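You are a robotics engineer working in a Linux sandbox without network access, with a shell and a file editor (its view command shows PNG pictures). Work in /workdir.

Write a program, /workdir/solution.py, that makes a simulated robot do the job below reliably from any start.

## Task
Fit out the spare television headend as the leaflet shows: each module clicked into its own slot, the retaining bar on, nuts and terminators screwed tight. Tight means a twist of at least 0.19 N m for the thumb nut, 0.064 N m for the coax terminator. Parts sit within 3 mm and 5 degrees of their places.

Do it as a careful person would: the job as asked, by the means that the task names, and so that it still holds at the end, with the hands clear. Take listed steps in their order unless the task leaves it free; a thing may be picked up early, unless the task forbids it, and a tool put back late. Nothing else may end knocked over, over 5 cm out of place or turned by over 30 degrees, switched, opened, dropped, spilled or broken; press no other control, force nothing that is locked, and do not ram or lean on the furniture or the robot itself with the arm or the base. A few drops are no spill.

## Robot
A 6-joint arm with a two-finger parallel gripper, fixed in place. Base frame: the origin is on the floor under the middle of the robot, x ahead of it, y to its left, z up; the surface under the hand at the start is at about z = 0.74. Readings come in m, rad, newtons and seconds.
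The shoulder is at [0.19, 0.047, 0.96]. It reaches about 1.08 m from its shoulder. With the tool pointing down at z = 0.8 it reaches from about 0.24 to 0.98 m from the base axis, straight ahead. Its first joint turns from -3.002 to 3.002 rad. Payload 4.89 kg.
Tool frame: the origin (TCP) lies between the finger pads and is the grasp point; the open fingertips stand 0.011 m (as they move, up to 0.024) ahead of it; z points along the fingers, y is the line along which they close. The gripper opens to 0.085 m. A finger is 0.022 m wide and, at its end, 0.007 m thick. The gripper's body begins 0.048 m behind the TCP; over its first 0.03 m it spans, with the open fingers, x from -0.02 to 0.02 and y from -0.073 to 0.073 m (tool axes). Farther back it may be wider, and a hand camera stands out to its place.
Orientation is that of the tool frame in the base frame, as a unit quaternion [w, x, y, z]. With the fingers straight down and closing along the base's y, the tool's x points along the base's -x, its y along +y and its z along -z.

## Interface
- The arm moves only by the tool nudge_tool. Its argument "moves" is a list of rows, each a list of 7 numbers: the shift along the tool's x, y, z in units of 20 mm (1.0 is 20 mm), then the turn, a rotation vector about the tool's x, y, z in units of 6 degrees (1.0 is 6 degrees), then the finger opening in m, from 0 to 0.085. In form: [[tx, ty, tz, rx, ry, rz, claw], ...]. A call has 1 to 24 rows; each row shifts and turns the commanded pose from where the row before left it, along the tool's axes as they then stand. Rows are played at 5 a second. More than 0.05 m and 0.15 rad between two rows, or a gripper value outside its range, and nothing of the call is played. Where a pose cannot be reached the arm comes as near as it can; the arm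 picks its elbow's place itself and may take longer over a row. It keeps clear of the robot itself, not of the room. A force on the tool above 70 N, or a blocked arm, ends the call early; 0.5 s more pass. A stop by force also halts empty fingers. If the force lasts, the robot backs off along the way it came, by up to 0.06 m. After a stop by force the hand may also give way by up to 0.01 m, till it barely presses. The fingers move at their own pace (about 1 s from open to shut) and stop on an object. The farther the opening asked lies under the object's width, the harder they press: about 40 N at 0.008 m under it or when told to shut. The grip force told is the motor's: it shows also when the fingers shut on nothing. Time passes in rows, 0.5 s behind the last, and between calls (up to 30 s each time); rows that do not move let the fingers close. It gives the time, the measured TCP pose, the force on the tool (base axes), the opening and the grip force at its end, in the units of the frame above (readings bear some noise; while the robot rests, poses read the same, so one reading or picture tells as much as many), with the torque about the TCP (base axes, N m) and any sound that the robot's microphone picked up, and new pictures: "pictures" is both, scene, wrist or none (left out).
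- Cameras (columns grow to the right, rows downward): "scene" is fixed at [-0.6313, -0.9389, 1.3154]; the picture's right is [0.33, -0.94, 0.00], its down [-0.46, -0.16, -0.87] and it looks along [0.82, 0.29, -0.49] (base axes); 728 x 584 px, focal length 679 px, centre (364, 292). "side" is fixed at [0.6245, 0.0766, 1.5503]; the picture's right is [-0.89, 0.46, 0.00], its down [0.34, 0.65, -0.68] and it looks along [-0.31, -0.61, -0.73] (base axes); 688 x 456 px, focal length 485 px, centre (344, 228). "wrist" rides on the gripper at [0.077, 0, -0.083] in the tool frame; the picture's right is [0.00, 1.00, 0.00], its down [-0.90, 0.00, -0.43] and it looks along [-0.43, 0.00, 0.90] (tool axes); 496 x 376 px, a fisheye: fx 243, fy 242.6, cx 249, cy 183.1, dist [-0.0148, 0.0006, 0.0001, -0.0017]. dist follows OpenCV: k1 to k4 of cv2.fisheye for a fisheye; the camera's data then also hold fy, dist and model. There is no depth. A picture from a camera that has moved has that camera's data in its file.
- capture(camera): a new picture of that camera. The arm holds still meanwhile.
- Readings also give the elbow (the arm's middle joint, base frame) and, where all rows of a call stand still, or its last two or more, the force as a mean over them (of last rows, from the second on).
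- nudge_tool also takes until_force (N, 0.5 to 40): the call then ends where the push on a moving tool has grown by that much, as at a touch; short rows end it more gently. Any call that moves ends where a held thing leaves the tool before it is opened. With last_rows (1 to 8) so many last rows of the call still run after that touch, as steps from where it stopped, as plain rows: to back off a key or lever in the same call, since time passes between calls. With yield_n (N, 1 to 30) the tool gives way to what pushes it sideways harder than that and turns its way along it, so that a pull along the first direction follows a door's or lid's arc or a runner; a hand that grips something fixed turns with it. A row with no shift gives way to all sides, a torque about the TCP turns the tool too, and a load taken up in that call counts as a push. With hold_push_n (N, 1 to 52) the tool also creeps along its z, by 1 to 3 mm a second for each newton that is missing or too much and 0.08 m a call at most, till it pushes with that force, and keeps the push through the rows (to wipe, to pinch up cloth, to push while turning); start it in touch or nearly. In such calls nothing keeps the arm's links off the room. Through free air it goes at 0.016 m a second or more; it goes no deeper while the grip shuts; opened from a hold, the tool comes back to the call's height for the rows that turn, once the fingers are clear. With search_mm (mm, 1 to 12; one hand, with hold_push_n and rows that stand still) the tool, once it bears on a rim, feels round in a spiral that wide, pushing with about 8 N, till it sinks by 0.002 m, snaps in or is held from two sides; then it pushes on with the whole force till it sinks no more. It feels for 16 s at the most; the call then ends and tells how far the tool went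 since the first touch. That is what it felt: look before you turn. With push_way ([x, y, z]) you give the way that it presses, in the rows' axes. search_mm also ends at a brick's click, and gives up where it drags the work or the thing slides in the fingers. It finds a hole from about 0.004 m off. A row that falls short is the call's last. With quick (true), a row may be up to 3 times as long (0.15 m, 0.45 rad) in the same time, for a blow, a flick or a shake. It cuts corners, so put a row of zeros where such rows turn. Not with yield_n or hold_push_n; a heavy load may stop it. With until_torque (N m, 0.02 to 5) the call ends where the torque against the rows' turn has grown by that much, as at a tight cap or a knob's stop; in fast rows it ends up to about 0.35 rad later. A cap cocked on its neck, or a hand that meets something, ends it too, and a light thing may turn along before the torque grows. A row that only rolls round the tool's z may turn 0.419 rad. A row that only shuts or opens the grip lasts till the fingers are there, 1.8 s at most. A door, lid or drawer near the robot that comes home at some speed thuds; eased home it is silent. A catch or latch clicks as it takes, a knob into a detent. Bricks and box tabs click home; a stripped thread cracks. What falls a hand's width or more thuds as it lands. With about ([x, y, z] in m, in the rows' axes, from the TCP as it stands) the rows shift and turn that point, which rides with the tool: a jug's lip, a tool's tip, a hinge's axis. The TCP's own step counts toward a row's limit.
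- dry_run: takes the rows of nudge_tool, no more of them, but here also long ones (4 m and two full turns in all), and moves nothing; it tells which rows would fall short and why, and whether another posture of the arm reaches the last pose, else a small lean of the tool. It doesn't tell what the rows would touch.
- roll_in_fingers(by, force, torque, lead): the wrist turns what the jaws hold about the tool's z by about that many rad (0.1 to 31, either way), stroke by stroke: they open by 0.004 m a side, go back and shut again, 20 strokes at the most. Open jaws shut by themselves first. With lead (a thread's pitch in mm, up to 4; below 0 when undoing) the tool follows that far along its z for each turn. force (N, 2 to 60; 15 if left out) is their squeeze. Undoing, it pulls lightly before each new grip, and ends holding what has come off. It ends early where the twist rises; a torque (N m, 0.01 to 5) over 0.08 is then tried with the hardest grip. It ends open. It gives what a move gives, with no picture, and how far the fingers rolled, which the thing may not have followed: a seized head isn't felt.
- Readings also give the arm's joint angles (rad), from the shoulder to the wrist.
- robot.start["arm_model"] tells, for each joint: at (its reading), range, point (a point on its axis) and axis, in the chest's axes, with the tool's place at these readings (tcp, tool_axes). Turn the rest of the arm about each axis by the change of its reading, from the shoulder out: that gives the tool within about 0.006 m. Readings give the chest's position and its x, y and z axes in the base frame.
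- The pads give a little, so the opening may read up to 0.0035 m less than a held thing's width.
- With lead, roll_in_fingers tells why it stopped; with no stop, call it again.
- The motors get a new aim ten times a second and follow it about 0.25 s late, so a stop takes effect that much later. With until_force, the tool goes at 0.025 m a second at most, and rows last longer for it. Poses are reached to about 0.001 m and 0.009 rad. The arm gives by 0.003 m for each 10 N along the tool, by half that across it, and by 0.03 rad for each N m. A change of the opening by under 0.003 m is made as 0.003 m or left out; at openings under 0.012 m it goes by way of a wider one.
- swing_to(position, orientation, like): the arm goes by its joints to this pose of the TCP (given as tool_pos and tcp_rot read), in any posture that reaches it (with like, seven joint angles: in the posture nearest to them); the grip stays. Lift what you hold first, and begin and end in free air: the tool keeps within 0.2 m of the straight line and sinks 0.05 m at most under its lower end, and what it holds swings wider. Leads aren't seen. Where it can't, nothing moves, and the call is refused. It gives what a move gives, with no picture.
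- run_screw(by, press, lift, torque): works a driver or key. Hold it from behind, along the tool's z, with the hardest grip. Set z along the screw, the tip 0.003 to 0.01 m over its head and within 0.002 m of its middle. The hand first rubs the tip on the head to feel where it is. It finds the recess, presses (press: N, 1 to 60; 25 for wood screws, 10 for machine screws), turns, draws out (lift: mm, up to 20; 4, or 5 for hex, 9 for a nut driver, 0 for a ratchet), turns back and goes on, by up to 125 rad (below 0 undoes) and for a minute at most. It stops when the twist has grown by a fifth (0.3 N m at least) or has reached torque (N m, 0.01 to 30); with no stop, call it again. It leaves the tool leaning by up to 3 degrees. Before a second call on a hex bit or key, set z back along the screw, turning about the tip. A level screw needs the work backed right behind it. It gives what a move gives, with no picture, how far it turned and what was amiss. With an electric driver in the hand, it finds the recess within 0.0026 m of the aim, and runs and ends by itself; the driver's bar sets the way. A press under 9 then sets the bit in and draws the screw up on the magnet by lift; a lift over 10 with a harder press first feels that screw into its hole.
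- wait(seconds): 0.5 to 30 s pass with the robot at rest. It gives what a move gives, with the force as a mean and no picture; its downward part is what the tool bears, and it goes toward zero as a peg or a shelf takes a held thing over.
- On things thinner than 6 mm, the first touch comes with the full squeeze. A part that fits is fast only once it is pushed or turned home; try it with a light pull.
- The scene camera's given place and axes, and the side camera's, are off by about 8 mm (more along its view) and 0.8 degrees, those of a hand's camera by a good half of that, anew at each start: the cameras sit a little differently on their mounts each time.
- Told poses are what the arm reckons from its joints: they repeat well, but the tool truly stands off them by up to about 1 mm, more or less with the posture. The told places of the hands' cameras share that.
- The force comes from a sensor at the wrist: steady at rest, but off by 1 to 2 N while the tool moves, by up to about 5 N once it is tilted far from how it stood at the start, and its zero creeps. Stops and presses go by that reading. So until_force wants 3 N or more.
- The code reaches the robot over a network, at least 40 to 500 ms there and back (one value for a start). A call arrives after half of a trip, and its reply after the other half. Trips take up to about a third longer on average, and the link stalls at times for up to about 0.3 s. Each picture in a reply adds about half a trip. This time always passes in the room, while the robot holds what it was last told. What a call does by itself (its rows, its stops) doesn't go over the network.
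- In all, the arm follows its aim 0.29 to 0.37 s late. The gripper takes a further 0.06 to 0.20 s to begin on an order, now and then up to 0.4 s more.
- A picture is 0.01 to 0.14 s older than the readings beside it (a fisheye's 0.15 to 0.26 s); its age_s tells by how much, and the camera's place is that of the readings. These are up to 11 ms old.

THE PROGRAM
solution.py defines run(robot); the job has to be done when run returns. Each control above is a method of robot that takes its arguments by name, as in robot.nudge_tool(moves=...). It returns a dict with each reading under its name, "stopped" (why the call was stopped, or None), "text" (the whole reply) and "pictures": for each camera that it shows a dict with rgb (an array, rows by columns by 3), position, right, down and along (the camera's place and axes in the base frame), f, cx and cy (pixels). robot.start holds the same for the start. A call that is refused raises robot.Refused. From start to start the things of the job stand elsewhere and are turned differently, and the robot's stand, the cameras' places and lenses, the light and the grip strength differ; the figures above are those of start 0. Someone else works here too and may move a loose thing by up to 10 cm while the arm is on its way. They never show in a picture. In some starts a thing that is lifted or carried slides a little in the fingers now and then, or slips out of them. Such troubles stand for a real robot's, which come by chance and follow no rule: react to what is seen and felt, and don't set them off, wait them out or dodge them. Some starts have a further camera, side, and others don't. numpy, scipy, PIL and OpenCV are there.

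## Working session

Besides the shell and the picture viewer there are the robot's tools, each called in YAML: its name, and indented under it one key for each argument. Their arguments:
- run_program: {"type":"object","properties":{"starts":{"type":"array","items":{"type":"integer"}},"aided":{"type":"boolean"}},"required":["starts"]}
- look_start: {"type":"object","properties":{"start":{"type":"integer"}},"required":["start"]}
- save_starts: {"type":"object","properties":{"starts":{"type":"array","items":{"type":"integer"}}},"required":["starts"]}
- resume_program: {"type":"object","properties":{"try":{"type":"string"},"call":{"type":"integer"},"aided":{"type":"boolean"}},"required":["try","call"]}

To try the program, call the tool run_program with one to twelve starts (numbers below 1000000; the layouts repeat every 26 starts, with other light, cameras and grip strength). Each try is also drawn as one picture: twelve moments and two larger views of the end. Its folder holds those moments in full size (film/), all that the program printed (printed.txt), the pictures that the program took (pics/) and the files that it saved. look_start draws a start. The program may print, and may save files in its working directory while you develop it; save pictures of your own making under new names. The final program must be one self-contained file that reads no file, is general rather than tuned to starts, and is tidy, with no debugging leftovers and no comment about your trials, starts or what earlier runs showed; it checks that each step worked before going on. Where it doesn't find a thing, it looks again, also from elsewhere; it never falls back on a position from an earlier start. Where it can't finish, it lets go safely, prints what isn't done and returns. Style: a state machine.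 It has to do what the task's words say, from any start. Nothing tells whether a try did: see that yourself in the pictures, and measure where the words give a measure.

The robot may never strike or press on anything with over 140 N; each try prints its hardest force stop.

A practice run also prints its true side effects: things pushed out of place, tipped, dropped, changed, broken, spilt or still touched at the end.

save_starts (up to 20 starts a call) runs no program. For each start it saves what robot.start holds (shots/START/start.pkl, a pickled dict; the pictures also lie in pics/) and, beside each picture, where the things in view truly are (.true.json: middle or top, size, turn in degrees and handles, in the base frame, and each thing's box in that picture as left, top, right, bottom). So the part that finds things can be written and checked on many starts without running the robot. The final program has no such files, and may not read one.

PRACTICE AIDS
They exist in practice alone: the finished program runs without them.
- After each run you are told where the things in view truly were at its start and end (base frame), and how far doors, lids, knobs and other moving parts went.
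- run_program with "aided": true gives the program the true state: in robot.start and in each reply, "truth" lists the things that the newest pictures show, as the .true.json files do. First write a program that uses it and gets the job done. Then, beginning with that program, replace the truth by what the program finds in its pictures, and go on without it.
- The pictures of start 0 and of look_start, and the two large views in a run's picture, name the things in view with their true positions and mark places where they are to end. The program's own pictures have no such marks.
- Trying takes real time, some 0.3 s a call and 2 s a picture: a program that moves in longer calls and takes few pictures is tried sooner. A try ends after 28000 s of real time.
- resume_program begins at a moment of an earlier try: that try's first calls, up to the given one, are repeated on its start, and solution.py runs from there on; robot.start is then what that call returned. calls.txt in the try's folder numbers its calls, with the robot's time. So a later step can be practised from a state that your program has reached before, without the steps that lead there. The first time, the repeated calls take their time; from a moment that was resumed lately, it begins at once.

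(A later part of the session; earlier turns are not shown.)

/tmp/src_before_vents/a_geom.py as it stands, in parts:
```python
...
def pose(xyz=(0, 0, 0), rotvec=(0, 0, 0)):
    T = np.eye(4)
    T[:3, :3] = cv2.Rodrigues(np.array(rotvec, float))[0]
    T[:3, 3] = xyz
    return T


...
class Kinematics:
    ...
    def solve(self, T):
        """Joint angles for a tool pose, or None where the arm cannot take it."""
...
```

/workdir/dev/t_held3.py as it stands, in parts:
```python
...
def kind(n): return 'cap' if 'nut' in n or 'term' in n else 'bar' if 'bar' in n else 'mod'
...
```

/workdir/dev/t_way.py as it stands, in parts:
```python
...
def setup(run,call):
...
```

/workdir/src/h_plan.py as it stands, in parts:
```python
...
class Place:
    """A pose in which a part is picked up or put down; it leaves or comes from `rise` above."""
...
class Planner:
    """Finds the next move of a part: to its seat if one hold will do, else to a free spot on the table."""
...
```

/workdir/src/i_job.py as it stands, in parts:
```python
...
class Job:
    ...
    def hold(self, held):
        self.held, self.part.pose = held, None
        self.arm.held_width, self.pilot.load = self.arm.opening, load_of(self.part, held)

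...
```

```bash
cd /workdir; cat src/f2_kinds.py src/c_models.py; cat dev/t_way.py
```

```text
from f1_edges import *  # BUILD-DROP


# --------------------------------------------------------------------------------------------
# Kinds of things: how they look, how they rest and how the hand may hold them
# --------------------------------------------------------------------------------------------
class Grasp:
    """A hold on a part: where the fingertips close (mm), along which line, and which way they point."""

    def __init__(self, tip, closing, pointing, width, gape, cost, final):
        self.width, self.gape, self.cost, self.final = width * MM, gape * MM, cost, final
        self.tool = frame(np.array(tip) * MM, closing, pointing) @ shift(z=-finger_reach(self.width))


class Kind:
    """`ups` are the ways that point up when it rests; `turns` leave it as it was, `twins` only nearly so."""

    def __init__(self, shape, colour, ups=(UP,), turns=(), twins=(), grasps=(), height=0.0):
        self.shape, self.colour, self.grasps, self.twins = shape, colour, grasps, twins
        self.turns, self.round = np.array([np.eye(4), *turns]), turns is SPINS
        self.rests = [self.resting(up) for up in ups]
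        self.found_as = [shift(z=height) @ self.resting(UP)] * bool(height) + self.rests
        self.girth = np.median(shape.high - shape.low)
        self.facets, self.creases, self.skin = shape.facets(140), shape.creases(110), shape.surface(0.012)
        margin = max(min(0.4 * self.girth, 0.01), 0.12 * self.girth)
        self.halo = Shape(*[box(*(2 * (prism.half + margin) / MM), at=prism.middle) for prism in shape.prisms]).facets(140)

    def resting(self, up):
        axis = np.cross(up, UP)
        T = pose(rotvec=unit(axis if axis.any() else (1, 0, 0)) * np.arccos(unit(up)[2])) @ shift(*-self.shape.centre)
        return shift(z=-apply(T, self.shape.corners)[:, 2].min()) @ T

    def settled(self, T, table):
        """The pose of rest that a measured pose stands for; None if it leans or lies on something else."""
        if self.round and abs(T[2, 2]) < 0.7:
            T = T @ rot_z(np.arctan2(T[2, 1], T[2, 0]))
        for rest in self.found_as:
            level = shift(*apply(T, self.shape.centre)[:2], table) @ rot_z(yaw_of(T @ inv(rest))) @ rest
            if self.differ(level, T) < 4.5 * MM:
                return level
        return None

    def differ(self, poses, T):
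        """How far the corners move from each pose to another, turns that change nothing aside."""
        marks = np.column_stack([self.shape.bounds * (UP if self.round else 1), np.ones(8)]).T
        turned = T @ self.turns[:1 if self.round else None] @ marks
        return np.linalg.norm(np.asarray(poses)[..., None, :, :] @ marks - turned, axis=-2).max(axis=-1).min(axis=-1)

    def unlike(self, poses, scores, count, apart):
        """The numbers of the best poses that lie well apart."""
        left, best = np.argsort(-scores), []
        while len(left) and len(best) < count:
            best.append(left[0])
            left = left[self.differ(poses[left], poses[left[0]]) > apart]
        return best

    def fit_for_seat(self, held):
        """A cap can only be screwed on if it is held on the tool's axis."""
        return not self.round or (-held[2, 2] > np.cos(7 * DEG) and np.linalg.norm(apply(held, self.shape.centre)[:2]) < 4 * MM)

    def flipped(self, T, turn):
        return T @ shift(*self.shape.centre) @ turn @ shift(*-self.shape.centre)


def slant(axis, degrees):
    """The way of fingers that point down the part's z, their hand leaning toward an axis."""
    return -np.cos(degrees * DEG) * UP - np.sin(degrees * DEG) * np.array(axis, float)


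X, Y = np.eye(3)[:2]
SPINS = [rot_z(k * 30 * DEG) for k in range(1, 12)]


def module_kind(thick, colour, height=0.0, plug=True):
    """A module is held by its handle, or, on its way to a better hold, by its body."""
    grasps = []
    for way in (-1, 1):
        grasps.append(Grasp((0, HANDLE_Y, 7), way * Y, -UP, 36, 54, 0, True))
        for side in (-1, 1):
            for lean in (20, 35, 45, 55, 70, 90):
                tip = (-side * min(3, thick / 2 - 9.5), HANDLE_Y, 13.5 if lean < 80 else 17.5)
                end_on = way == side  # the camera then has a poorer view of the module in the fingers
                grasps.append(Grasp(tip, way * Y, slant(side * X, lean), 36, 54, abs(lean - 45) / 60 + 0.1 + 0.3 * end_on, lean < 60))
            for lean in (-40, -20, 0, 20, 40):
                depth = side * max(thick / 2 - 20, 5 + 11 * np.sin(abs(lean) * DEG) - thick / 2)
                grasps.append(Grasp((depth, 0, -34 - lean / 4), way * Y, slant(side * X, 90 - lean), BODY, 85, abs(lean) / 60 + 0.3, False))
            for lean in (-55, -40, -20):
                depth = side * max(thick / 2 - 20, 5 + 11 * np.sin(abs(lean) * DEG) - thick / 2)
                pointing = -side * np.cos(lean * DEG) * X - np.sin(lean * DEG) * Y
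                grasps.append(Grasp((depth, -17, (FLANGE - BODY) / 2), way * UP, pointing, BODY + FLANGE, 85, abs(lean) / 60 + 0.8, False))
        for lean in (0, -20, 20, -40, 40):
            grasps.append(Grasp((0, HANDLE_Y, 11), way * X, slant(Y, lean), 12, 28, abs(lean) / 60 + 0.6, True))
    return Kind(module_shape(thick, plug), colour, [(1, 0, 0.012), (-1, 0, 0.012)], twins=[rot_z(np.pi)], grasps=grasps, height=height)


def bar_kind():
    grasps = [Grasp((x, 0, -3.5 + 11 * np.sin(abs(lean) * DEG)), Y, slant(X, lean), 15, 34, abs(lean) / 40 + abs(x + 55) / 100, abs(x) < 60)
              for x in (-135, -95, -55, 0, 55, 95, 135) for lean in (0, -15, 15, -30, 30)]
    return Kind(Shape(box(319, 15, BAR_HEIGHT)), "light", turns=[rot_z(np.pi), rot_x(np.pi), rot_y(np.pi)], grasps=grasps)


def cap_kind(shape, colour, ups):
    """A nut or a terminator: its thread opens at the origin, toward -z."""
    width, height = round(2 * shape.high[0] / MM), shape.high[2] / MM
    grasps = [Grasp((0, 0, 4.5), Y, -UP, width, width + 18, 0, True)]
    for way in (-1, 1):
        for lean in (15, 30, 45, 60, 75, 90, 105, 120, 135, 150, 165, 180):
            low = 11 * np.sin(lean * DEG) + 2.5
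            tip = (max(-4, 11 * abs(np.cos(lean * DEG)) + 2.5 - width / 2), 0, np.interp(lean, (89, 91), (low, height - low)))
            grasps.append(Grasp(tip, way * Y, slant(X, lean), width, width + 18, 0.2 + abs(lean % 90 - 45) / 200, False))
        for depth in (-3, 0, 3):
            grasps.append(Grasp((depth, 0, height / 2), way * UP, -X, height, height + 18, 0.6 + depth / 20, False))
    return Kind(shape, colour, ups, SPINS, [rot_x(np.pi)], grasps)
from b_shape import *  # BUILD-DROP

# --------------------------------------------------------------------------------------------
# The hand, and the things of the job (sizes in mm)
# --------------------------------------------------------------------------------------------
ALONG_X = frame((0, 0, 0), (0, 0, 1), (1, 0, 0))  # a prism's profile in y and z, drawn out along x


def slab(profile, x):
    x0, x1 = (-x / 2, x / 2) if np.isscalar(x) else x
    profile = np.array(profile, float)
    order = cv2.convexHull(profile.astype(np.float32), returnPoints=False).ravel()
    return Prism(profile[order] * MM, x0 * MM, x1 * MM, at=ALONG_X)


def finger_reach(opening):
    """How far the fingertips stand ahead of the TCP."""
    swing = 37.6 - (85 - opening / MM) / 2
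    return (11 + 0.94 * (np.sqrt(57.15 ** 2 - swing ** 2) - 43)) * MM


class Hand:
    """The gripper at one opening: its fingers' shape, and balls that cover it with a safety margin."""

    def __init__(self, opening):
        inner, tip = opening / MM / 2, finger_reach(opening) / MM
        joint = np.array([inner + 7.8, tip - 44.6])
        turn = np.arctan2(37.6, 43) - np.arctan2(joint[0] - 12.7, joint[1] + 76.6)
        knuckle = joint + (17.8, -6.2)
        crank = np.array([30.6, -83.1]) + 31.7 * np.array([np.cos(turn - 0.12), np.sin(turn - 0.12)])

        def link(a, b, radius):
            along = radius * unit(np.subtract(b, a))
            across = np.array([-along[1], along[0]])
            return [end + way * along * k + side * across * (1.4 - k)
                    for end, way in ((a, -1), (b, 1)) for side in (-1, 1) for k in (0.4, 1)]

        pad = [(inner, tip), (inner + 7.2, tip), (inner + 7.8, tip - 37.5), (inner, tip - 37.5)]
        back = [(inner + 7, tip - 3), (inner + 11, tip - 5), (inner + 14.5, tip - 42), (inner + 2, tip - 42)]
        pieces = [(pad, 22, 1.0), (back, 15, 1.5), (link(joint, knuckle, 6.5), 27, 2.5), (link(knuckle, crank, 7), 27, 3),
                  (link(joint, (12.7, -76.6), 6.5), 39, 2.5), (link(crank, (30.6, -83.1), 7), 27, 3)]
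        prisms, balls = [], []
        for profile, width, margin in pieces:
            for side in (-1, 1):
                prisms.append(slab(np.array(profile) * (side, 1), width))
                points = Shape(prisms[-1]).surface((5 if margin < 2 else 11) * MM)
                balls.append(np.column_stack([points, np.full(len(points), margin * MM)]))
        self.pads = len(balls[0]) + len(balls[1])
        self.shape = Shape(*prisms, box(40, 50, (-90, -50)), box(66, 84, (-130, -72)))
        body = [(x, y, -60, 12) for x in (-11, 0, 11) for y in (-15, 0, 15)]
        body += [(x, y, z, 20) for x in (-16, 16) for y in (-24, 0, 24) for z in (-86, -102)]
        body += [(0, 0, z, 46) for z in range(-122, -240, -20)]
        body += [(-42, y, z, 21) for y in (-18, 0, 18) for z in (-101, -116)]
        body += [(x, y, z, r) for y in (-12, 12) for x, z, r in ((81, -99, 22), (88, -112, 20), (55, -122, 16))]
        self.balls = np.vstack(balls + [np.array(body) * MM])

    @staticmethod
    @functools.lru_cache(maxsize=None)
    def in_mm(opening):
        return Hand(opening * MM)

    @staticmethod
    def at(opening):
        return Hand.in_mm(int(np.clip(round(opening / MM), 0, 85)))


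PLATE = 91  # top of the chassis over the table
STUDS, STUD_Y, STUD_TOP, WASHER_TOP = (-175.2, 124.2), -44, 118.5, 95.4
PORT_X, PORTS, PORT_TOP = 166.4, (-16, 26), 104
HANDLE_Y, HANDLE_TOP, FLANGE, BODY = 12.5, 27, 2.5, 72
POCKETS, IN_POCKET = list(itertools.product((-69, -23, 23, 69), (-55, 55))), 85.5
BAR_HEIGHT = 14


def chassis_shape():
    """The chassis stands on the origin, its ports toward +x and its studs along the front, at -y."""
    prisms = [box(380, 104, (PLATE - 2, PLATE)), box(380, 76.5, (3, PLATE - 1.5)), box(382, 102, (0, 3))]
    for x in STUDS:
        prisms += [cylinder(5.5, (WASHER_TOP, STUD_TOP), (x, STUD_Y), sides=12),
                   cylinder(15, (WASHER_TOP - 1, WASHER_TOP), (x, STUD_Y), sides=12)]
    for y in PORTS:
        prisms += [cylinder(9, (PLATE + 2.5, PORT_TOP), (PORT_X, y), sides=12),
                   cylinder(14, (PLATE, PLATE + 2.5), sides=6, at=shift(PORT_X * MM, y * MM) @ rot_z(np.pi / 2))]
    return Shape(*prisms)


def module_shape(thick, plug=True):
    """A module hangs from the origin, which lies on the underside of its flange; its handle is toward +y."""
    half = BODY / 2
    profile = [(side * y, z) for side in (-1, 1) for y, z in ((half, 0), (half, 3 - BODY), (half - 3, -BODY))]
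    prisms = [slab(profile, thick), box(thick + 3, (-48, 44), (0, FLANGE)),
              box(12, (HANDLE_Y - 18, HANDLE_Y + 18), (0.5, HANDLE_TOP), bevel=2.5)]
    vents = [(np.array([side * thick / 2, y, -20.5 - 7 * k]) * MM, (0, 1, 0), (side, 0, 0))
             for side in (-1, 1) for y in range(-18, 19, 4) for k in range(6)]
    return Shape(*prisms, *[box(4, (-3, 27), (-BODY - 8, -BODY))] * plug, grooves=vents)


def easel_shape():
    """The leaflet leans back from the origin, toward +y, over its foot."""
    return Shape(box(420, (0, 1), (0, 297), at=rot_x(-28 * DEG)), box(420, (2, 190), (0, 1)))
from rec import *
LOG.on=False
def setup(run,call):
    R=Run(run); s=run.split('start')[1]
    kin=Kinematics(pickle.load(open(f'/workdir/shots/{s}/start.pkl','rb')))
    f=[f for f in R.F if f['call']<=call][-1]
    sc,t,vs=R.scene(f); t.pose=f['pose']
    keep={x.name:x.pose for x in sc.things}
    f0=R.fits('footprint')[0]; sc.map_table([R.V[i] for i in f0['views']])
    f1=R.fits('follow')[1]; s1,_,_=R.scene(f1)
    for x,y in zip(sc.things,s1.things): x.pose=y.pose
    sc.map_clutter([R.V[i] for i in range(22)])
    for x in sc.things: x.pose=keep[x.name]
    return R,kin,sc,t,vs
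def why(space,q,opening,load):
    T=space.kin.forward(q); hand=Hand.at(opening).balls
    return f"q{q.round(2)} hand {space.room_of(carried(T,hand))*1e3:.0f} load {space.room_of(carried(T,load))*1e3 if load is not None else 0:.0f} arm {space.arm_room(q)*1e3:.0f} slack {space.kin.slack(q):.2f}"
def scan(space,q,opening,load):
    T=space.kin.forward(q); print('  at',T[:3,3].round(3),'z',T[:3,2].round(2),why(space,q,opening,load))
    for rise in (0.025,0.05,0.08,0.11,0.15,0.2,0.27):
        top=space.raised(T,rise)
        if top is None: print('   ',rise,None); continue
        qs=np.linspace(q,top,9); rooms=[space.room(space.kin.forward(x),opening,load,x) for x in qs]
        print('   ',rise,(np.array(rooms)*1e3).round().astype(int),why(space,qs[np.argmin(rooms)],opening,load))
if __name__=='__main__':
  for run,call in (('021_start95',434),('021_start94',470),('021_start96',372)):
    R,kin,sc,t,vs=setup(run,call); print(run,t.name,len(sc.clutter))
    mv=Planner(sc,kin,t).from_rest()
    if '95' in run:
        space=sc.space(kin); scan(space,kin.solve(vs[-1].tool),mv.grasp.gape,None); scan(space,kin.solve(mv.tool@shift(z=-STAND_OFF)),mv.grasp.gape,None)
    else:
        held=inv(mv.tool)@t.pose; t.pose=None; space=sc.space(kin); load=load_of(t,held)
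        scan(space,kin.solve(shift(z=mv.lift)@mv.tool),mv.grasp.width,load)
        goal=sc.chassis.pose@mv.target if mv.to_seat else mv.target
        scan(space,kin.solve(shift(z=t.hover if mv.to_seat else LIFT)@goal@inv(held)),mv.grasp.width,load)
```

```bash
cd /workdir; cat src/a_geom.py src/d_space.py; cat dev/rec.py; ls runs | tail -12; cat dev/b.sh
```

```text
import collections
import copy
import functools
import itertools

import cv2
import numpy as np
from scipy.spatial import ConvexHull
from scipy.spatial.transform import Rotation

# --------------------------------------------------------------------------------------------
# Poses are 4 x 4 matrices; lengths are in metres and angles in radians.
# --------------------------------------------------------------------------------------------
MM = 1e-3
DEG = np.pi / 180
UP = np.array([0.0, 0.0, 1.0])


def pose(xyz=(0, 0, 0), rotvec=(0, 0, 0)):
    T = np.eye(4)
    T[:3, :3] = cv2.Rodrigues(np.array(rotvec, float))[0]
    T[:3, 3] = xyz
    return T


def shift(x=0.0, y=0.0, z=0.0):
    return pose((x, y, z))


def rot_x(a):
    return pose(rotvec=(a, 0, 0))


def rot_y(a):
    return pose(rotvec=(0, a, 0))


def rot_z(a):
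    return pose(rotvec=(0, 0, a))


def inv(T):
    out = np.eye(4)
    out[:3, :3] = T[:3, :3].T
    out[:3, 3] = -T[:3, :3].T @ T[:3, 3]
    return out


def apply(T, points):
    return np.asarray(points, float) @ T[:3, :3].T + T[:3, 3]


def unit(v):
    v = np.asarray(v, float)
    return v / np.maximum(np.linalg.norm(v, axis=-1, keepdims=True), 1e-12)


def ramp(x, zero, one):
    return np.clip((x - zero) / (one - zero), 0, 1)


def wrap(a):
    return (a + np.pi) % (2 * np.pi) - np.pi


def rotvec_of(T):
    return Rotation.from_matrix(T[:3, :3]).as_rotvec()


def yaw_of(T):
    return np.arctan2(T[1, 0], T[0, 0])


def gap(A, B):
    """Distance and angle between two poses."""
    return np.linalg.norm(A[:3, 3] - B[:3, 3]), np.linalg.norm(rotvec_of(inv(A) @ B))


def blend(A, B, s):
    T = A @ pose(rotvec=s * rotvec_of(inv(A) @ B))
    T[:3, 3] = (1 - s) * A[:3, 3] + s * B[:3, 3]
    return T


def frame(origin, y_axis, z_axis):
    T = np.eye(4)
    T[:3, 2] = unit(z_axis)
    T[:3, 0] = unit(np.cross(y_axis, z_axis))
    T[:3, 1] = np.cross(T[:3, 2], T[:3, 0])
    T[:3, 3] = origin
    return T


DOWN = rot_y(np.pi)


class Kinematics:
    """Closed-form model of the arm, in the elbow-up, wrist-down posture."""

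    POST = np.array([(-2.3, 1.0), (-2.09, 0.8), (-1.97, 0.65), (-1.9, 0.5), (-1.865, 0.35), (-1.84, 0), (-1.5, -0.18),
                     (-1.0, -0.6), (0.2, -0.6), (0.6, -0.3), (1.2, -0.22), (1.95, 0.05), (2.1, 0.2), (2.12, 2)])

    def __init__(self, start):
        model = start["arm_model"]
        points = np.array(model["point"]) + start["chest position"]
        tcp = np.array(model["tcp"]) + start["chest position"]
        side = np.array(model["axis"][1])
        tool_z = np.array(model["axis"][6])

        def in_plane(v):
            return np.linalg.norm(v - side * (v @ side))

        self.base = points[0]
        self.upper = in_plane(points[3] - points[1])
        self.fore = in_plane(points[4] - points[3])
        self.offset = (points[5] - points[0]) @ side
        self.wrist = -(tcp - points[5]) @ np.array(model["axis"][5])
        self.hand = (tcp - points[5]) @ tool_z
        self.limits = np.delete(np.array(model["range"]), 2, axis=0)

    def links(self, q):
        """Frames of the shoulder, the elbow, the wrist's first joint and the tool."""
        shoulder = shift(*self.base) @ rot_z(q[0]) @ rot_y(q[1])
        elbow = shoulder @ shift(z=self.upper) @ rot_y(q[2])
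        wrist = elbow @ shift(z=self.fore) @ rot_y(-q[3])
        tool = (wrist @ shift(self.wrist, self.offset) @ rot_x(np.pi / 2 - q[4]) @ DOWN
                @ rot_z(q[5]) @ shift(z=self.hand))
        return shoulder, elbow, wrist, tool

    def forward(self, q):
        return self.links(q)[3]

    def slack(self, q):
        """By how much the second joint lies over the least that keeps the arm off the robot's post."""
        return q[1] - np.interp(q[0], *self.POST.T)

    def solve(self, T):
        """Joint angles for a tool pose, or None where the arm cannot take it."""
        z = T[:3, 2]
        centre = T[:3, 3] - self.hand * z - self.base
        radius = np.hypot(centre[0], centre[1])
        if radius < self.offset + 0.08:
            return None
        q0 = wrap(np.arctan2(centre[1], centre[0]) - np.arcsin(self.offset / radius))
        out = np.array([np.cos(q0), np.sin(q0), 0.0])
        side = np.array([-out[1], out[0], 0.0])
        q4 = np.arccos(np.clip(z @ side, -1, 1))
        pitch = np.arctan2(-z @ out, -z[2])
        ahead = np.cos(pitch) * out - np.sin(pitch) * UP
        q5 = np.arctan2(T[:3, 1] @ ahead, -T[:3, 0] @ ahead)
        joint = centre - self.wrist * ahead
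        r, h = joint @ out, joint[2]
        cos_elbow = (r * r + h * h - self.upper ** 2 - self.fore ** 2) / (2 * self.upper * self.fore)
        if abs(cos_elbow) > 1:
            return None
        q2 = np.arccos(cos_elbow)
        q1 = np.arctan2(r, h) - np.arctan2(self.fore * np.sin(q2), self.upper + self.fore * cos_elbow)
        q = np.array([q0, q1, q2, q1 + q2 - pitch, q4, q5])
        margin = np.array([0.05, 0.05, 0.15, 0.05, 0.05, 0.06])
        inside = np.all(q > self.limits[:, 0] + margin) and np.all(q < self.limits[:, 1] - margin)
        return q if inside and 0.4 < q4 < np.pi - 0.4 and self.slack(q) > 0 else None
from c_models import *  # BUILD-DROP

# --------------------------------------------------------------------------------------------
# Keeping clear
# --------------------------------------------------------------------------------------------
PEDESTAL = Shape(box((-300, 170), 480, (0, 805)), cylinder(190, (800, 1040), (60, 0)))
FAR = 0.05  # room beyond this is not told apart


class Solids:
    """Placed shapes, as boxes and cylinders to measure distances from."""

    def __init__(self, placed):
        prisms = [(prism, T @ prism.middle) for shape, T in placed for prism in shape.prisms]
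        self.origin = np.array([T[:3, 3] for _, T in prisms])
        self.axes = np.array([T[:3, :3] for _, T in prisms])
        self.half = np.array([prism.half for prism, _ in prisms])
        self.rounding = np.array([prism.rounding for prism, _ in prisms])
        self.extent = np.einsum("nij,nj->ni", np.abs(self.axes), self.half)

    def room(self, balls):
        """The least distance from any of the balls (x, y, z, radius)."""
        points, radius = balls[:, :3], balls[:, 3:]
        low, high = (points - radius).min(axis=0) - FAR, (points + radius).max(axis=0) + FAR
        near = np.all((self.origin + self.extent > low) & (self.origin - self.extent < high), axis=1)
        if not near.any():
            return FAR
        out = np.abs((points - self.origin[near, None]) @ self.axes[near]) - self.half[near, None]
        rounding = self.rounding[near, None]

        def joined(a, b):
            return np.sqrt(np.maximum(a, 0) ** 2 + np.maximum(b, 0) ** 2) + np.minimum(np.maximum(a, b), 0)

        distance = joined(joined(out[..., 0] + rounding, out[..., 1] + rounding) - rounding, out[..., 2])
        return min(FAR, (distance - radius.T).min())


def carried(T, balls):
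    return np.column_stack([apply(T, balls[:, :3]), balls[:, 3]])


class Space:
    """The room that the table, the placed shapes and the robot itself leave to the arm."""

    def __init__(self, kinematics, table, placed):
        self.kin, self.table = kinematics, table
        self.doubt = 2 * MM  # how far the shapes may stand off their measured places
        self.solids = Solids(list(placed) + [(PEDESTAL, np.eye(4))])

    def room_of(self, balls):
        return min(self.solids.room(balls) - self.doubt, (balls[:, 2] - balls[:, 3]).min() - self.table)

    def arm_room(self, q):
        shoulder, elbow, wrist, tool = self.kin.links(q)
        upper = apply(shoulder, [(0, self.kin.offset, z) for z in np.linspace(0, self.kin.upper, 8)])
        fore = apply(elbow, [(0, 0.01, z) for z in np.linspace(0, self.kin.fore, 8)])
        joints = apply(wrist, [(0, self.kin.offset, 0), (self.kin.wrist, self.kin.offset, 0)])
        hand = apply(tool, [(0, 0, 0.0), (0, 0.045, -0.06), (0, -0.045, -0.06), (0.07, 0, -0.11), (0, 0, -0.15)])
        apart = np.linalg.norm(hand[:, None] - np.vstack([upper, fore]), axis=2).min()
        balls = np.column_stack([np.vstack([fore[3:], joints]), np.full(7, 0.07)])
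        return min(self.room_of(balls), apart - 0.095)

    def room(self, T, opening, load=None, q=None):
        """Room left to the hand, its load (balls in the tool frame) and the arm; below zero if there is none."""
        q = self.kin.solve(T) if q is None else q
        if q is None:
            return -1.0
        hand = Hand.at(opening).balls
        room = self.room_of(carried(T, hand if load is None else np.vstack([hand, load])))
        return room if room < -FAR else min(room, self.arm_room(q))

    def raised(self, T, rise):
        """Joint angles for the pose lifted by `rise`, drawn in toward the base where the reach needs it."""
        inward = -unit(np.r_[T[:2, 3] - self.kin.base[:2], 0])
        for pull in (0, 0.02, 0.05, 0.09, 0.14, -0.04, -0.08):
            q = self.kin.solve(shift(*(rise * UP + pull * inward)) @ T)
            if q is not None:
                return q
        return None

    def route(self, q_from, goal, opening, load, margin):
        """Joint waypoints of the lowest clear way to the goal, or None. A load is raised first, so that it may sag."""
        sag = 0 if load is None else min(0.11, np.ptp(load[:, :3], axis=0).max())
        q_to, start = self.kin.solve(goal), self.kin.forward(q_from)
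        if q_to is None or self.room(goal, opening, load, q_to) < -4 * MM:
            return None
        ends = [(T[:3, 3], self.room(T, opening, load, q)) for T, q in ((start, q_from), (goal, q_to))]
        slack = min(0, self.kin.slack(q_from)) - 0.02

        def need(point):
            """Near its ends the way may have as little room as they have."""
            needs = [(np.linalg.norm(point - end), room - 1.5 * MM) for end, room in ends]
            return min(margin, *[room if far < 0.12 else max(room, 0) + 0.2 * (far - 0.1) for far, room in needs])

        def clear(a, b):
            count = int(np.abs(b - a) @ (1.0, 0.9, 0.6, 0.35, 0.3, 0.2) / 0.015) + 1
            for i in sorted(range(count + 1), key=lambda i: (i % 4, i)):
                q = a + (b - a) * i / count
                T = self.kin.forward(q)
                if self.kin.slack(q) < slack or self.room(T, opening, load, q) < need(T[:3, 3]):
                    return False
            return True

        def over(q, T, room):
            rises = [(0, q)] + [(rise, self.raised(T, rise)) for rise in (0.025, 0.05, 0.08, 0.11, 0.15, 0.2, 0.27, 0.35)]
            return [(rise, top, functools.cache(functools.partial(clear, q, top)))
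                    for rise, top in rises if top is not None and (room > -4 * MM or rise > 0.06)]

        def across(a, b):
            """Straight on, or else round the robot's post."""
            if all(self.kin.slack(q) >= slack for q in np.linspace(a, b, 20)):
                return [a, b]
            behind, ahead = sorted((a, b), key=lambda q: q[0])
            return [a, np.r_[min(ahead[0], -1.75), behind[1:]], b]

        def squared(q):
            """With the hand square to its joint, its camera cannot meet the forearm, however it rolls."""
            return np.r_[q[:4], np.pi / 2, q[5]]

        pairs = itertools.product(over(q_from, start, ends[0][1]), over(q_to, goal, ends[1][1]))
        pairs = sorted(pairs, key=lambda pair: abs(pair[0][0] - sag) + pair[1][0])
        for detour, ((_, up, can_rise), (_, down, can_sink)) in itertools.product((False, True), pairs):
            way = [up, *across(squared(up), squared(down)), down] if detour else across(up, down)
            if can_rise() and can_sink() and all(map(clear, way, way[1:])):
                return [q_from, *way, q_to]
        return None
import sys,glob,pickle,time; sys.path.insert(0,'/workdir/src'); sys.path.insert(0,'/workdir/dev')
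from i_job import *
from tile import tile
from data import draw
LOG.on='print'
def records(run):
    f=open(f'/workdir/runs/{run}/log.pkl','rb')
    while True:
        try: yield pickle.load(f)
        except Exception: return
class Run:
    def __init__(s,run):
        s.V={}; s.F=[]; s.cam=None; s.truth={}
        for r in records(run):
            if r['kind']=='view':
                p=dict(r['pic']); p['rgb']=cv2.imdecode(p['rgb'],1)
                s.cam=s.cam or Camera(p,r['tool']); v=s.V[r['id']]=View(s.cam,p,r['tool'],r['opening']); v.id=r['id']; v.truth=r['truth']; v.call=r['call']
            elif r['kind']=='fit': s.F.append(r)
    def scene(s,f):
        sc=Scene(); sc.table=f['table']; s.cam.correction=f['correction']; s.cam.table_tone=f['tone']
        for t in sc.things: t.pose=f['poses'][t.name]
        return sc,next(t for t in sc.things if t.name==f['name']),[s.V[i] for i in f['views']]
    def fits(s,how=None,name=''): return [f for f in s.F if (how is None or f['how'] in how.split(',')) and name in f['name']]
    def pics(s,f,scale=2,margin=25):
        sc,t,vs=s.scene(f); return [draw(v,[(t.shape,f['pose'])]+([(t.shape,f['expected'])] if f['expected'] is not None else []),scale,margin) for v in vs]
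027_start117
027_start125
027_start126
027_start127
027_start128
027_start129
027_start130
027_start131
027_start133
027_start134
027_start145
027_start91
#!/bin/bash
# b.sh run from-pattern lines : brief notes
grep -v '^   view' /workdir/runs/$1/notes.txt | grep -Ev "^   c[0-9]+ .* o[0-9.]+ *$" | sed -n "/$2/,\$p" | grep -Ev "^> (plan|approach|grasp|lift|carry|choose|back_off|plan_again|tick_off) " | sed "s/ cpu.*//; s/stopped in row [0-9]*: \(.\{22\}\)[^{]*/STOP \1/; s/ w[0-9]*\$//; s/ t[0-9.]* n[0-9]* / /; s/ r\[[-0-9,]*\]//; s/'until_force': /uf/; s/{'roll'.*)}/ROLL/; s/the force on the tool //" | head -${3:-50} | cut -c1-${W:-170}
```

```bash
cd /workdir; cat src/g_arm.py; ls shots; ls shots/91 shots/91/pics
```

```text
from h_plan import *  # BUILD-DROP


# --------------------------------------------------------------------------------------------
# The arm
# --------------------------------------------------------------------------------------------
class Setback(Exception):
    """A step did not work; the job looks again and goes on."""


class Dropped(Setback):
    """The held part has left the fingers."""


def tool_pose(reply):
    w, x, y, z = reply["tcp_rot"]
    return pose(reply["tool_pos"], Rotation.from_quat([x, y, z, w]).as_rotvec())


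class Arm:
    def __init__(self, robot):
        self.robot = robot
        self.kin = Kinematics(robot.start)
        self.heard = ""  # every sound since this was last cleared
        self.take(robot.start)
        self.aim = self.tool  # the commanded pose, from which the next row counts
        self.claw = min(self.opening, 0.085)
        self.held_width = None
        self.camera = Camera(robot.start["pictures"]["wrist"], self.tool)

    def take(self, reply):
        self.reply = reply
        self.tool = tool_pose(reply)
        self.q = np.delete(reply["joint angles"], 2)
        self.opening = reply["opening"]
        self.short = any(key.startswith("out of reach") for key in reply)
        self.stopped = reply["stopped"] or "out of reach" * self.short
        self.heard += str(reply.get("heard", ""))
        self.force = np.array(reply.get("mean force", reply["contact_force"]))

    def play(self, poses, still=0, **options):
        """Runs the tool through the poses. Tells whether it got to the end."""
        poses = list(poses)
        poses += [poses[-1] if poses else self.aim] * still
        calls = -(-len(poses) // 24)
        for part in np.array_split(np.arange(len(poses)), calls):
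            rows, aim = [], self.aim
            for i in part:
                step, aim = inv(aim) @ poses[i], poses[i]
                rows.append([*(step[:3, 3] / 0.02).tolist(), *(rotvec_of(step) / (6 * DEG)).tolist(), float(self.claw)])
            extra = {key: value for key, value in options.items() if key != "pictures" or part[-1] == len(poses) - 1}
            self.take(self.robot.nudge_tool(moves=rows, **extra))
            self.aim = aim
            trace_call(self, len(rows), extra)  # BUILD-DROP
            if self.stopped or "hold_push_n" in options:
                self.aim = self.tool
                break
        if self.held_width and self.opening < self.held_width - 5 * MM:
            raise Dropped("it slipped out of the fingers")
        if self.short:
            raise Setback("the arm fell short")
        return not self.stopped

    def line(self, goal, step=0.02, **options):
        distance, angle = gap(self.aim, goal)
        count = int(max(distance / step, angle / 0.1)) + 1
        return self.play([blend(self.aim, goal, (i + 1) / count) for i in range(count)], **options)

    def follow(self, route, step, **options):
        """Runs along joint waypoints, easing in and out at each, and comes to rest."""
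        poses = []
        for a, b in zip(route, route[1:]):
            fine = [self.kin.forward(q) for q in np.linspace(a, b, 21)]
            length = np.cumsum([0] + [max(np.divide(gap(A, B), (step, 0.125))) for A, B in zip(fine, fine[1:])])
            if length[-1] > 0.01:
                speeds = np.minimum(1, 0.4 * np.arange(1, int(length[-1]) + 4))
                speeds = np.minimum(speeds, speeds[::-1])
                marks = np.interp(np.cumsum(speeds) / speeds.sum() * length[-1], length, np.linspace(0, 1, 21))
                poses += [self.kin.forward(a + (b - a) * mark) for mark in [*marks, 1]]
        arrived = self.play(poses, still=2, **options)
        if arrived:
            self.aim = blend(self.aim, self.tool, 0.5)
        return arrived

    def touch(self, goal, force):
        """Creeps toward the goal. Tells whether the tool met something on the way."""
        return not self.line(goal, step=1.5 * MM, until_force=force, still=2)

    def down(self):
        """The way down, in the tool's axes."""
        return (-self.tool[2, :3]).tolist()

    def grip(self, opening):
        self.claw = opening
        self.play([], still=1)

    def roll(self, thread):
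        """Screws on what lies between the fingers, and tells by what angle."""
        self.take(self.robot.roll_in_fingers(by=12, torque=thread.torque, lead=thread.pitch))
        self.aim, self.claw = self.tool, self.opening
        trace_call(self, 0, dict(roll=1))  # BUILD-DROP
        return max(self.reply["fingers rolled"], 0.1)

    def look(self):
        """The picture that came with the last reply, or a new one."""
        picture = (self.reply.get("pictures") or {}).get("wrist") or self.robot.capture(camera="wrist")["pictures"]["wrist"]
        view = View(self.camera, picture, self.tool, self.opening)
        trace_view(self, view, picture)  # BUILD-DROP
        return view


class Pilot:
    """Takes the hand and its load through the known scene."""

    def __init__(self, arm, scene):
        self.arm, self.scene = arm, scene
        self.load = None  # the held part's surface, in the tool's frame

    def space(self):
        return self.scene.space(self.arm.kin)

    def travel(self, goals, opening=None, margin=0.018, **options):
        """Goes to the first of the goals to which there is a clear way, and returns it; None if there is none."""
        arm, space = self.arm, self.space()
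        opening = arm.claw if opening is None else opening
        width = arm.opening if self.load is not None else min(opening, arm.claw)
        for goal in goals:
            route = space.route(arm.q, goal, width, self.load, margin)
            if route is not None:
                if opening < arm.claw:
                    arm.grip(opening)
                if not arm.follow(route, 0.045 if self.load is None else 0.03, **options):
                    raise Setback(f"the arm was stopped: {arm.stopped}")
                if opening > arm.claw:
                    arm.grip(opening)
                return goal
        return None

    def reach(self, *goals, **options):
        """The same, with less room to spare if need be."""
        for margin in (0.018, 0.003):
            goal = self.travel(goals, margin=margin, **options)
            if goal is not None:
                return goal
        raise Setback("there is no clear way")

    def viewpoints(self, target, distance, wish, roll, subject, unlike):
        """Tool poses for a look at the target, each with a cost."""
        arm = self.arm
        directions = [-UP, wish] + [np.array([np.sin(t) * np.cos(a), np.sin(t) * np.sin(a), -np.cos(t)])
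                                    for t in np.radians([14, 28, 42, 56]) for a in np.arange(12) * 30 * DEG]
        points = target[None] if subject is None else apply(subject.pose, subject.kind.facets[0][::4])
        others = [] if subject is None else self.scene.placed(subject)
        for direction in directions:
            if any(direction @ unit(target - view.eye) > np.cos(26 * DEG) for view in unlike):
                continue
            eye = target - distance * direction
            cost = np.arccos(min(1, direction @ wish)) + 1.5 * np.mean(sight(eye, points + 0.01 * unit(eye - points), others, 0) < 1)
            for turn in np.arange(12) * 30 * DEG if roll is None else roll + np.radians([0, 20, -20]):
                T = frame(eye, (np.cos(turn), np.sin(turn), 0), direction) @ inv(arm.camera.mount)
                q = arm.kin.solve(T) if T[2, 2] < -0.45 else None
                if q is not None and q[2] > 0.3:
                    yield cost + 0.12 * np.abs(q - arm.q).max() + 0.3 * np.arccos(-T[2, 2]), T

    def look_at(self, target, distance, wish=-UP, roll=None, subject=None, unlike=()):
        """A list with one view of the target, from another side than those it is to be unlike; empty if there is no way."""
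        arm, space = self.arm, self.space()
        opening = arm.claw if self.load is not None else 0.085
        options = [(cost + 0.6 * (far - 1), T) for far in (1, 1.35, 1.9)
                   for cost, T in self.viewpoints(np.asarray(target), far * distance, unit(wish), roll, subject, unlike)]
        goals = (T for _, T in sorted(options, key=lambda option: option[0]) if space.room(T, opening, self.load) > 0.02)
        wanted = dict(pictures="wrist") if opening <= arm.claw else {}
        return [] if self.travel(itertools.islice(goals, 12), opening, **wanted) is None else [arm.look()]

    def look_round(self, target, distance, count, subject=None, wish=-UP):
        views = []
        for _ in range(count):
            views += self.look_at(target, distance, wish, subject=subject, unlike=views)
        return views
0
1
10
103
106
11
117
12
13
14
15
16
17
18
19
2
20
21
22
23
24
25
3
4
5
6
7
8
9
91
94
95
96
shots/91:
pics
start.pkl

shots/91/pics:
000_scene.json
000_scene.png
000_scene.true.json
000_side.json
000_side.png
000_side.true.json
000_wrist.json
000_wrist.png
000_wrist.true.json
```

```bash
cd /workdir; dev/b.sh 027_start91 'take_stock' 70; ls runs/027_start91 runs/027_start91/film
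```

```text
> take_stock chassis t96
  find module stand 0.90 at[297,70,18] tilt0 TRUE[0.0,0.8,-0.7]
  find card stand 0.56 at[-369,-43,18] tilt0
  ways [[0.78, 0.55, 0.78, 0.64, 0.65, 0.76], [0.83, 0.74, 0.85, 0.71, 0.76, 0.8]]
  pocket orange card 0.83 at[-358,13,59] tilt0 moved 99.8 TRUE[-0.4,1.8,-0.8]
  pocket blue card 0.74 at[-289,-85,58] tilt0 moved 100.0 TRUE[0.1,2.2,-0.1]
  pocket white card 0.85 at[-403,3,59] tilt0 moved 99.8 TRUE[-0.3,2.2,-0.7]
  pocket green card 0.71 at[-424,-114,58] tilt0 moved 99.5 TRUE[-1.0,2.0,-0.3]
  pocket purple card 0.76 at[-313,23,59] tilt0 moved 99.9 TRUE[0.6,1.7,-0.5]
  pocket yellow card 0.80 at[-379,-104,59] tilt0 moved 100.0 TRUE[0.4,1.6,-0.3]
  follow card stand 0.73 at[-369,-43,17] tilt0 moved 1.1 TRUE[-0.4,2.0,-0.3]
  find power module 0.67 at[448,65,23] tilt89 TRUE[-0.5,0.1,-0.7]
  find blank filler 0.71 at[-117,149,12] tilt89 TRUE[-0.7,1.4,-1.2]
  find fan module 0.82 at[379,-102,18] tilt89 TRUE[-1.5,0.4,-0.4]
  find retaining bar 0.90 at[2,-150,7] tilt0 TRUE[-1.5,1.9,-0.5]
  find left thumb nut 0.84 at[251,-53,8] tilt0 TRUE[-0.7,1.3,-1.1]
  find right thumb nut 0.39 at[457,430,13] tilt90 TRUE[-196.3,488.7,-5.4]
  find front terminator 0.87 at[310,179,7] tilt90 TRUE[-0.0,-0.5,-1.0]
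  find rear terminator 0.86 at[130,202,7] tilt90 TRUE[0.4,1.3,-0.9]
  follow card stand 0.73 at[-369,-43,17] tilt0 moved 0.3 TRUE[-0.5,2.1,-0.3]
  follow module stand 0.90 at[297,70,18] tilt0 moved 0.3
> inspect power module t120
  follow power module 0.78 at[450,65,22] tilt89 moved 1.3 TRUE[0.4,0.7,-0.2]
  level power module 1.00 at[449,65,23] tilt89 moved 0.0 TRUE[0.1,0.7,-1.0]
> drag power module t164
   c35 p[60.6,-972.0,829.4] d[-0.2,-0.5,0.3] F[-1.1,0.2,2.4] o0.0 {uf3}  
   c36 p[60.7,-971.8,810.8] d[-0.1,-0.4,2.6] F[-1.2,0.1,3.4] o0.0 {uf3} STOP 
   c37 p[32.0,-921.5,811.2] d[1.3,-1.7,0.4] F[1.4,-2.7,6.2] o0.0 {'hold_push_n': 6}  
!! power module: the hand could not get at it
   c38 p[31.2,-920.5,850.5] d[-0.8,1.0,-0.7] F[-0.5,0.2,1.9] o0.0 {uf25}  
> inspect power module t196
  follow power module 0.20 at[435,7,22] tilt90 moved 2.0 TRUE[16.9,-29.9,0.1]
  find power module 0.80 at[445,41,22] tilt89 moved 35.7 TRUE[-0.0,1.1,-0.2]
  follow module stand 0.89 at[298,70,17] tilt0 moved 1.5 TRUE[0.5,1.7,0.3]
  follow fan module 0.67 at[381,-102,17] tilt90 moved 2.6 TRUE[-0.2,1.7,0.2]
  find fan module 0.64 at[380,-102,18] tilt89 moved 2.1 TRUE[-0.6,1.8,-0.6]
!! power module: it is not where it was
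   c42 p[34.3,-907.8,858.5] d[-0.6,0.3,-0.1] F[-0.1,-0.3,1.1] o0.0853 {uf25}  
> inspect power module t213
  follow power module 0.82 at[445,41,22] tilt89 moved 1.1 TRUE[0.1,1.4,0.5]
  level power module 1.00 at[444,41,23] tilt89 moved 0.0 TRUE[-0.6,1.2,-1.0]
> drag power module t221
   c47 p[47.4,-950.8,828.8] d[-0.3,0.2,-0.2] F[-1.4,0.6,2.3] o0.0 {uf3}  
   c48 p[47.8,-951.0,811.0] d[0.1,-0.0,2.7] F[-1.1,-0.1,3.1] o0.0 {uf3} STOP 
   c49 p[23.2,-966.0,811.0] d[1.4,0.0,0.0] F[2.0,0.7,6.4] o0.0 {'hold_push_n': 6}  
!! power module: the hand could not get at it
   c50 p[21.3,-966.0,849.2] d[-1.9,0.0,-1.8] F[-1.5,0.3,1.2] o0.0 {uf25}  
> inspect power module t256
  follow power module 0.39 at[471,35,22] tilt90 moved 4.3 TRUE[7.2,5.7,0.0]
  find power module 0.79 at[463,36,22] tilt89 moved 12.7 TRUE[0.1,0.9,-0.2]
  level power module 1.00 at[463,36,23] tilt89 moved 0.0 TRUE[0.3,0.9,-1.0]
> drag power module t268
   c56 p[30.0,-960.3,828.2] d[-0.7,0.4,-0.6] F[-1.2,0.7,2.1] o0.0 {uf3}  
   c57 p[30.2,-960.1,811.1] d[-0.7,0.5,2.8] F[-1.4,-0.6,3.2] o0.0 {uf3} STOP 
   c58 p[0.8,-909.7,811.6] d[0.6,-1.6,0.5] F[0.1,-3.1,5.9] o0.0 {'hold_push_n': 6}  
!! power module: the hand could not get at it
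   c59 p[0.3,-909.6,848.8] d[-0.5,0.1,-2.8] F[-1.2,0.2,1.9] o0.0 {uf25}  
> inspect power module t302
  follow power module 0.21 at[448,-24,22] tilt89 moved 4.1 TRUE[18.0,-29.9,0.0]
  find power module 0.81 at[457,11,22] tilt90 moved 34.7 TRUE[0.3,1.0,0.0]
!! power module: it is not where it was
   c64 p[4.9,-897.2,857.5] d[-0.2,0.2,-1.2] F[-0.9,0.0,1.4] o0.0853 {uf25}  
> inspect power module t319
  follow power module 0.85 at[458,11,22] tilt89 moved 0.8 TRUE[0.3,1.1,0.4]
  level power module 1.00 at[457,11,23] tilt89 moved 0.0 TRUE[-0.2,1.0,-1.0]
> drag power module t326
   c69 p[17.5,-939.1,829.4] d[0.0,-0.3,0.3] F[-1.0,-0.4,2.6] o0.0 {uf3}  
   c70 p[17.2,-939.1,811.0] d[-0.3,-0.4,2.7] F[-0.9,1.6,5.8] o0.0 {uf3} STOP 
   c71 p[-34.7,-909.6,811.6] d[0.1,-0.5,0.6] F[-0.2,-1.1,4.4] o0.0 {'hold_push_n': 6}  
!! power module: the hand could not get at it
runs/027_start91:
calls.txt
film
film.png
log.pkl
notes.txt
pics
printed.txt
solution.py

runs/027_start91/film:
00_0s.png
01_26s.png
02_63s.png
03_84s.png
04_108s.png
05_164s.png
06_208s.png
07_254s.png
08_306s.png
09_362s.png
10_459s.png
11_533s.png
```

View /workdir/shots/91/pics/000_scene.png

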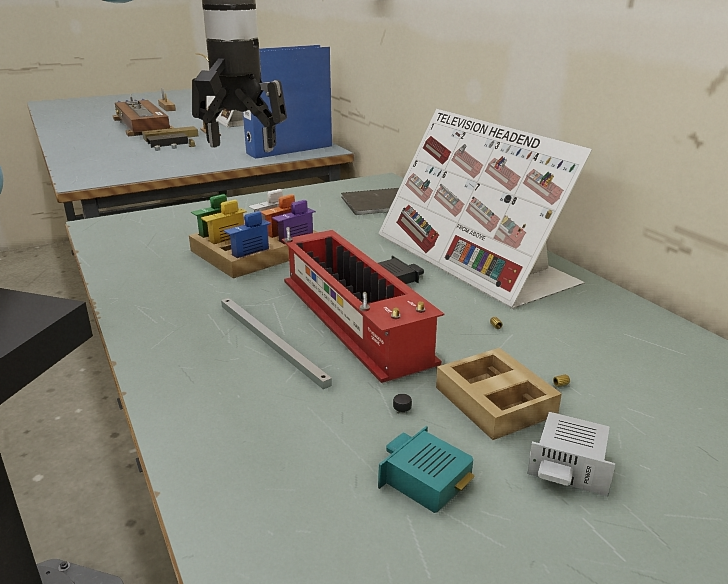

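```bash
cd /workdir; sed -n 1,75p src/f4_scene.py; cd dev; cat > t13.py <<'EOF'
from t_way import *
R,kin,sc,t,vs=setup('027_start91',33)
print(kin.base,kin.upper,kin.fore,kin.offset,kin.wrist,kin.hand,kin.limits)
print(t.name,t.pose.round(3),t.centre)
pl=Planner(sc,kin,t)
src=Place(t,pl.space,t.pose,0.025)
for i,g in enumerate(t.kind.grasps):
    T=t.pose@g.tool; q=kin.solve(T) if T[2,2]<-0.2 else None
    if q is not None: print(i,round(g.width*1e3),q.round(2),src.hold(g).cost)
EOF
OMP_NUM_THREADS=1 python t13.py
```

```text
from f3_search import *  # BUILD-DROP


# --------------------------------------------------------------------------------------------
# What is known of the table and the things on it
# --------------------------------------------------------------------------------------------
class Thing:
    """A part has a `seat` in the chassis's frame; up to `proud` over that it is on its way in, and `hover` over it clear."""

    def __init__(self, name, kind, seat=None, proud=0.03, hover=0.117, thread=None):
        self.name, self.kind, self.shape = name, kind, kind.shape
        self.seat, self.proud, self.hover, self.thread = seat, proud, hover, thread
        self.is_module = seat is not None and len(kind.shape.grooves) > 0
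        self.pose = None  # while it is unknown, or in the hand
        self.done = False
        self.setbacks = self.moves = 0
        self.failed = []  # the tool's poses in which it could not be picked up or put down

    @property
    def centre(self):
        return apply(self.pose, self.shape.centre)


Thread = collections.namedtuple("Thread", "pitch torque top")  # mm, N m, and the height of the stud or port in mm


def parts_list():
    """The parts in the leaflet's order."""
    def at(x, y=0, z=PLATE):
        return shift(x * MM, y * MM, z * MM)

    def card(colour, x):
        return Thing(f"{colour} card", module_kind(22, "light" if colour == "white" else colour, (IN_POCKET - BODY - 8) * MM), at(x))

    nut = cap_kind(Shape(cylinder(25, (5, 17), bevel=0.7), cylinder(14, (0, 5.5))), "dark", [UP, -UP, X])
    terminator = cap_kind(Shape(cylinder(14.5, (0, 20), bevel=1.1)), "brass", [UP, -UP, X])
    return [Thing("power module", module_kind(44, "light"), at(-136)),
            card("orange", -99), card("blue", -73), card("white", -47), card("green", -21), card("purple", 5), card("yellow", 31),
            Thing("blank filler", module_kind(22, "dark", plug=False), at(57)),
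            Thing("fan module", module_kind(34, "teal"), at(89)),
            Thing("retaining bar", bar_kind(), at(np.mean(STUDS), STUD_Y, WASHER_TOP + BAR_HEIGHT / 2), 0.007, 0.036),
            *[Thing(f"{side} thumb nut", nut, at(x, STUD_Y, WASHER_TOP + BAR_HEIGHT), 0.011, 0.022, Thread(1.0, 0.25, STUD_TOP))
              for side, x in zip(("left", "right"), STUDS)],
            *[Thing(f"{side} terminator", terminator, at(PORT_X, y, 95), 0.011, 0.022, Thread(0.8, 0.09, PORT_TOP))
              for side, y in zip(("front", "rear"), PORTS)]]


Fit = collections.namedtuple("Fit", "merit pose")  # the merit runs from 0 to 1
SURE, FAIR = 0.72, 0.55
HOLE = 0.5  # the contrast, as a logarithm, that tells a hole from a closed face


def best_fit(*fits):
    return max(fits, key=lambda fit: fit.merit)


class Scene:
    def __init__(self):
        half_turn = [rot_z(np.pi)]
        self.table = 0.74
        self.chassis = Thing("chassis", Kind(chassis_shape(), "red frame", twins=half_turn))
        self.easel = Thing("leaflet", Kind(easel_shape(), "light"))
        self.card_stand = Thing("card stand", Kind(Shape(box(180, 220, (0, 36))), "wood", turns=half_turn))
        self.module_stand = Thing("module stand", Kind(Shape(box(131, 110, (0, 36))), "wood", turns=half_turn))
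        self.holders = [self.chassis, self.card_stand, self.module_stand]
        self.parts = parts_list()
        self.bar = next(part for part in self.parts if part.name.endswith("bar"))
        self.things = [*self.holders, self.easel, *self.parts]
        self.rim = np.zeros((0, 3))  # the lines that bound the table top
        self.floor = self.bare = None  # a grid over the table, and the distance of each of its points from clutter or an edge
        self.limits = [(Shape(box(3000, 3000, (0, 275))), shift(z=self.table))]  # what the arm stays out of, besides the things
        self.clutter = []
        self.rng = np.random.default_rng(0)

    def placed(self, *without):
[0.06 0.   0.96] 0.42495671380926914 0.3920557865960482 0.13405969 0.10007745000000001 0.24198525999999998 [[-2.967  2.967]
 [-1.658  1.955]
 [ 0.035  2.862]
 [-1.152  4.765]
 [-2.967  2.967]
 [-3.054  3.054]]
power module [[ 0.012  0.12  -0.993  0.035]
 [-0.001  0.993  0.12  -0.974]
 [ 1.    -0.     0.012  0.764]
 [ 0.     0.     0.     1.   ]] [ 0.061 -0.98   0.764]
```

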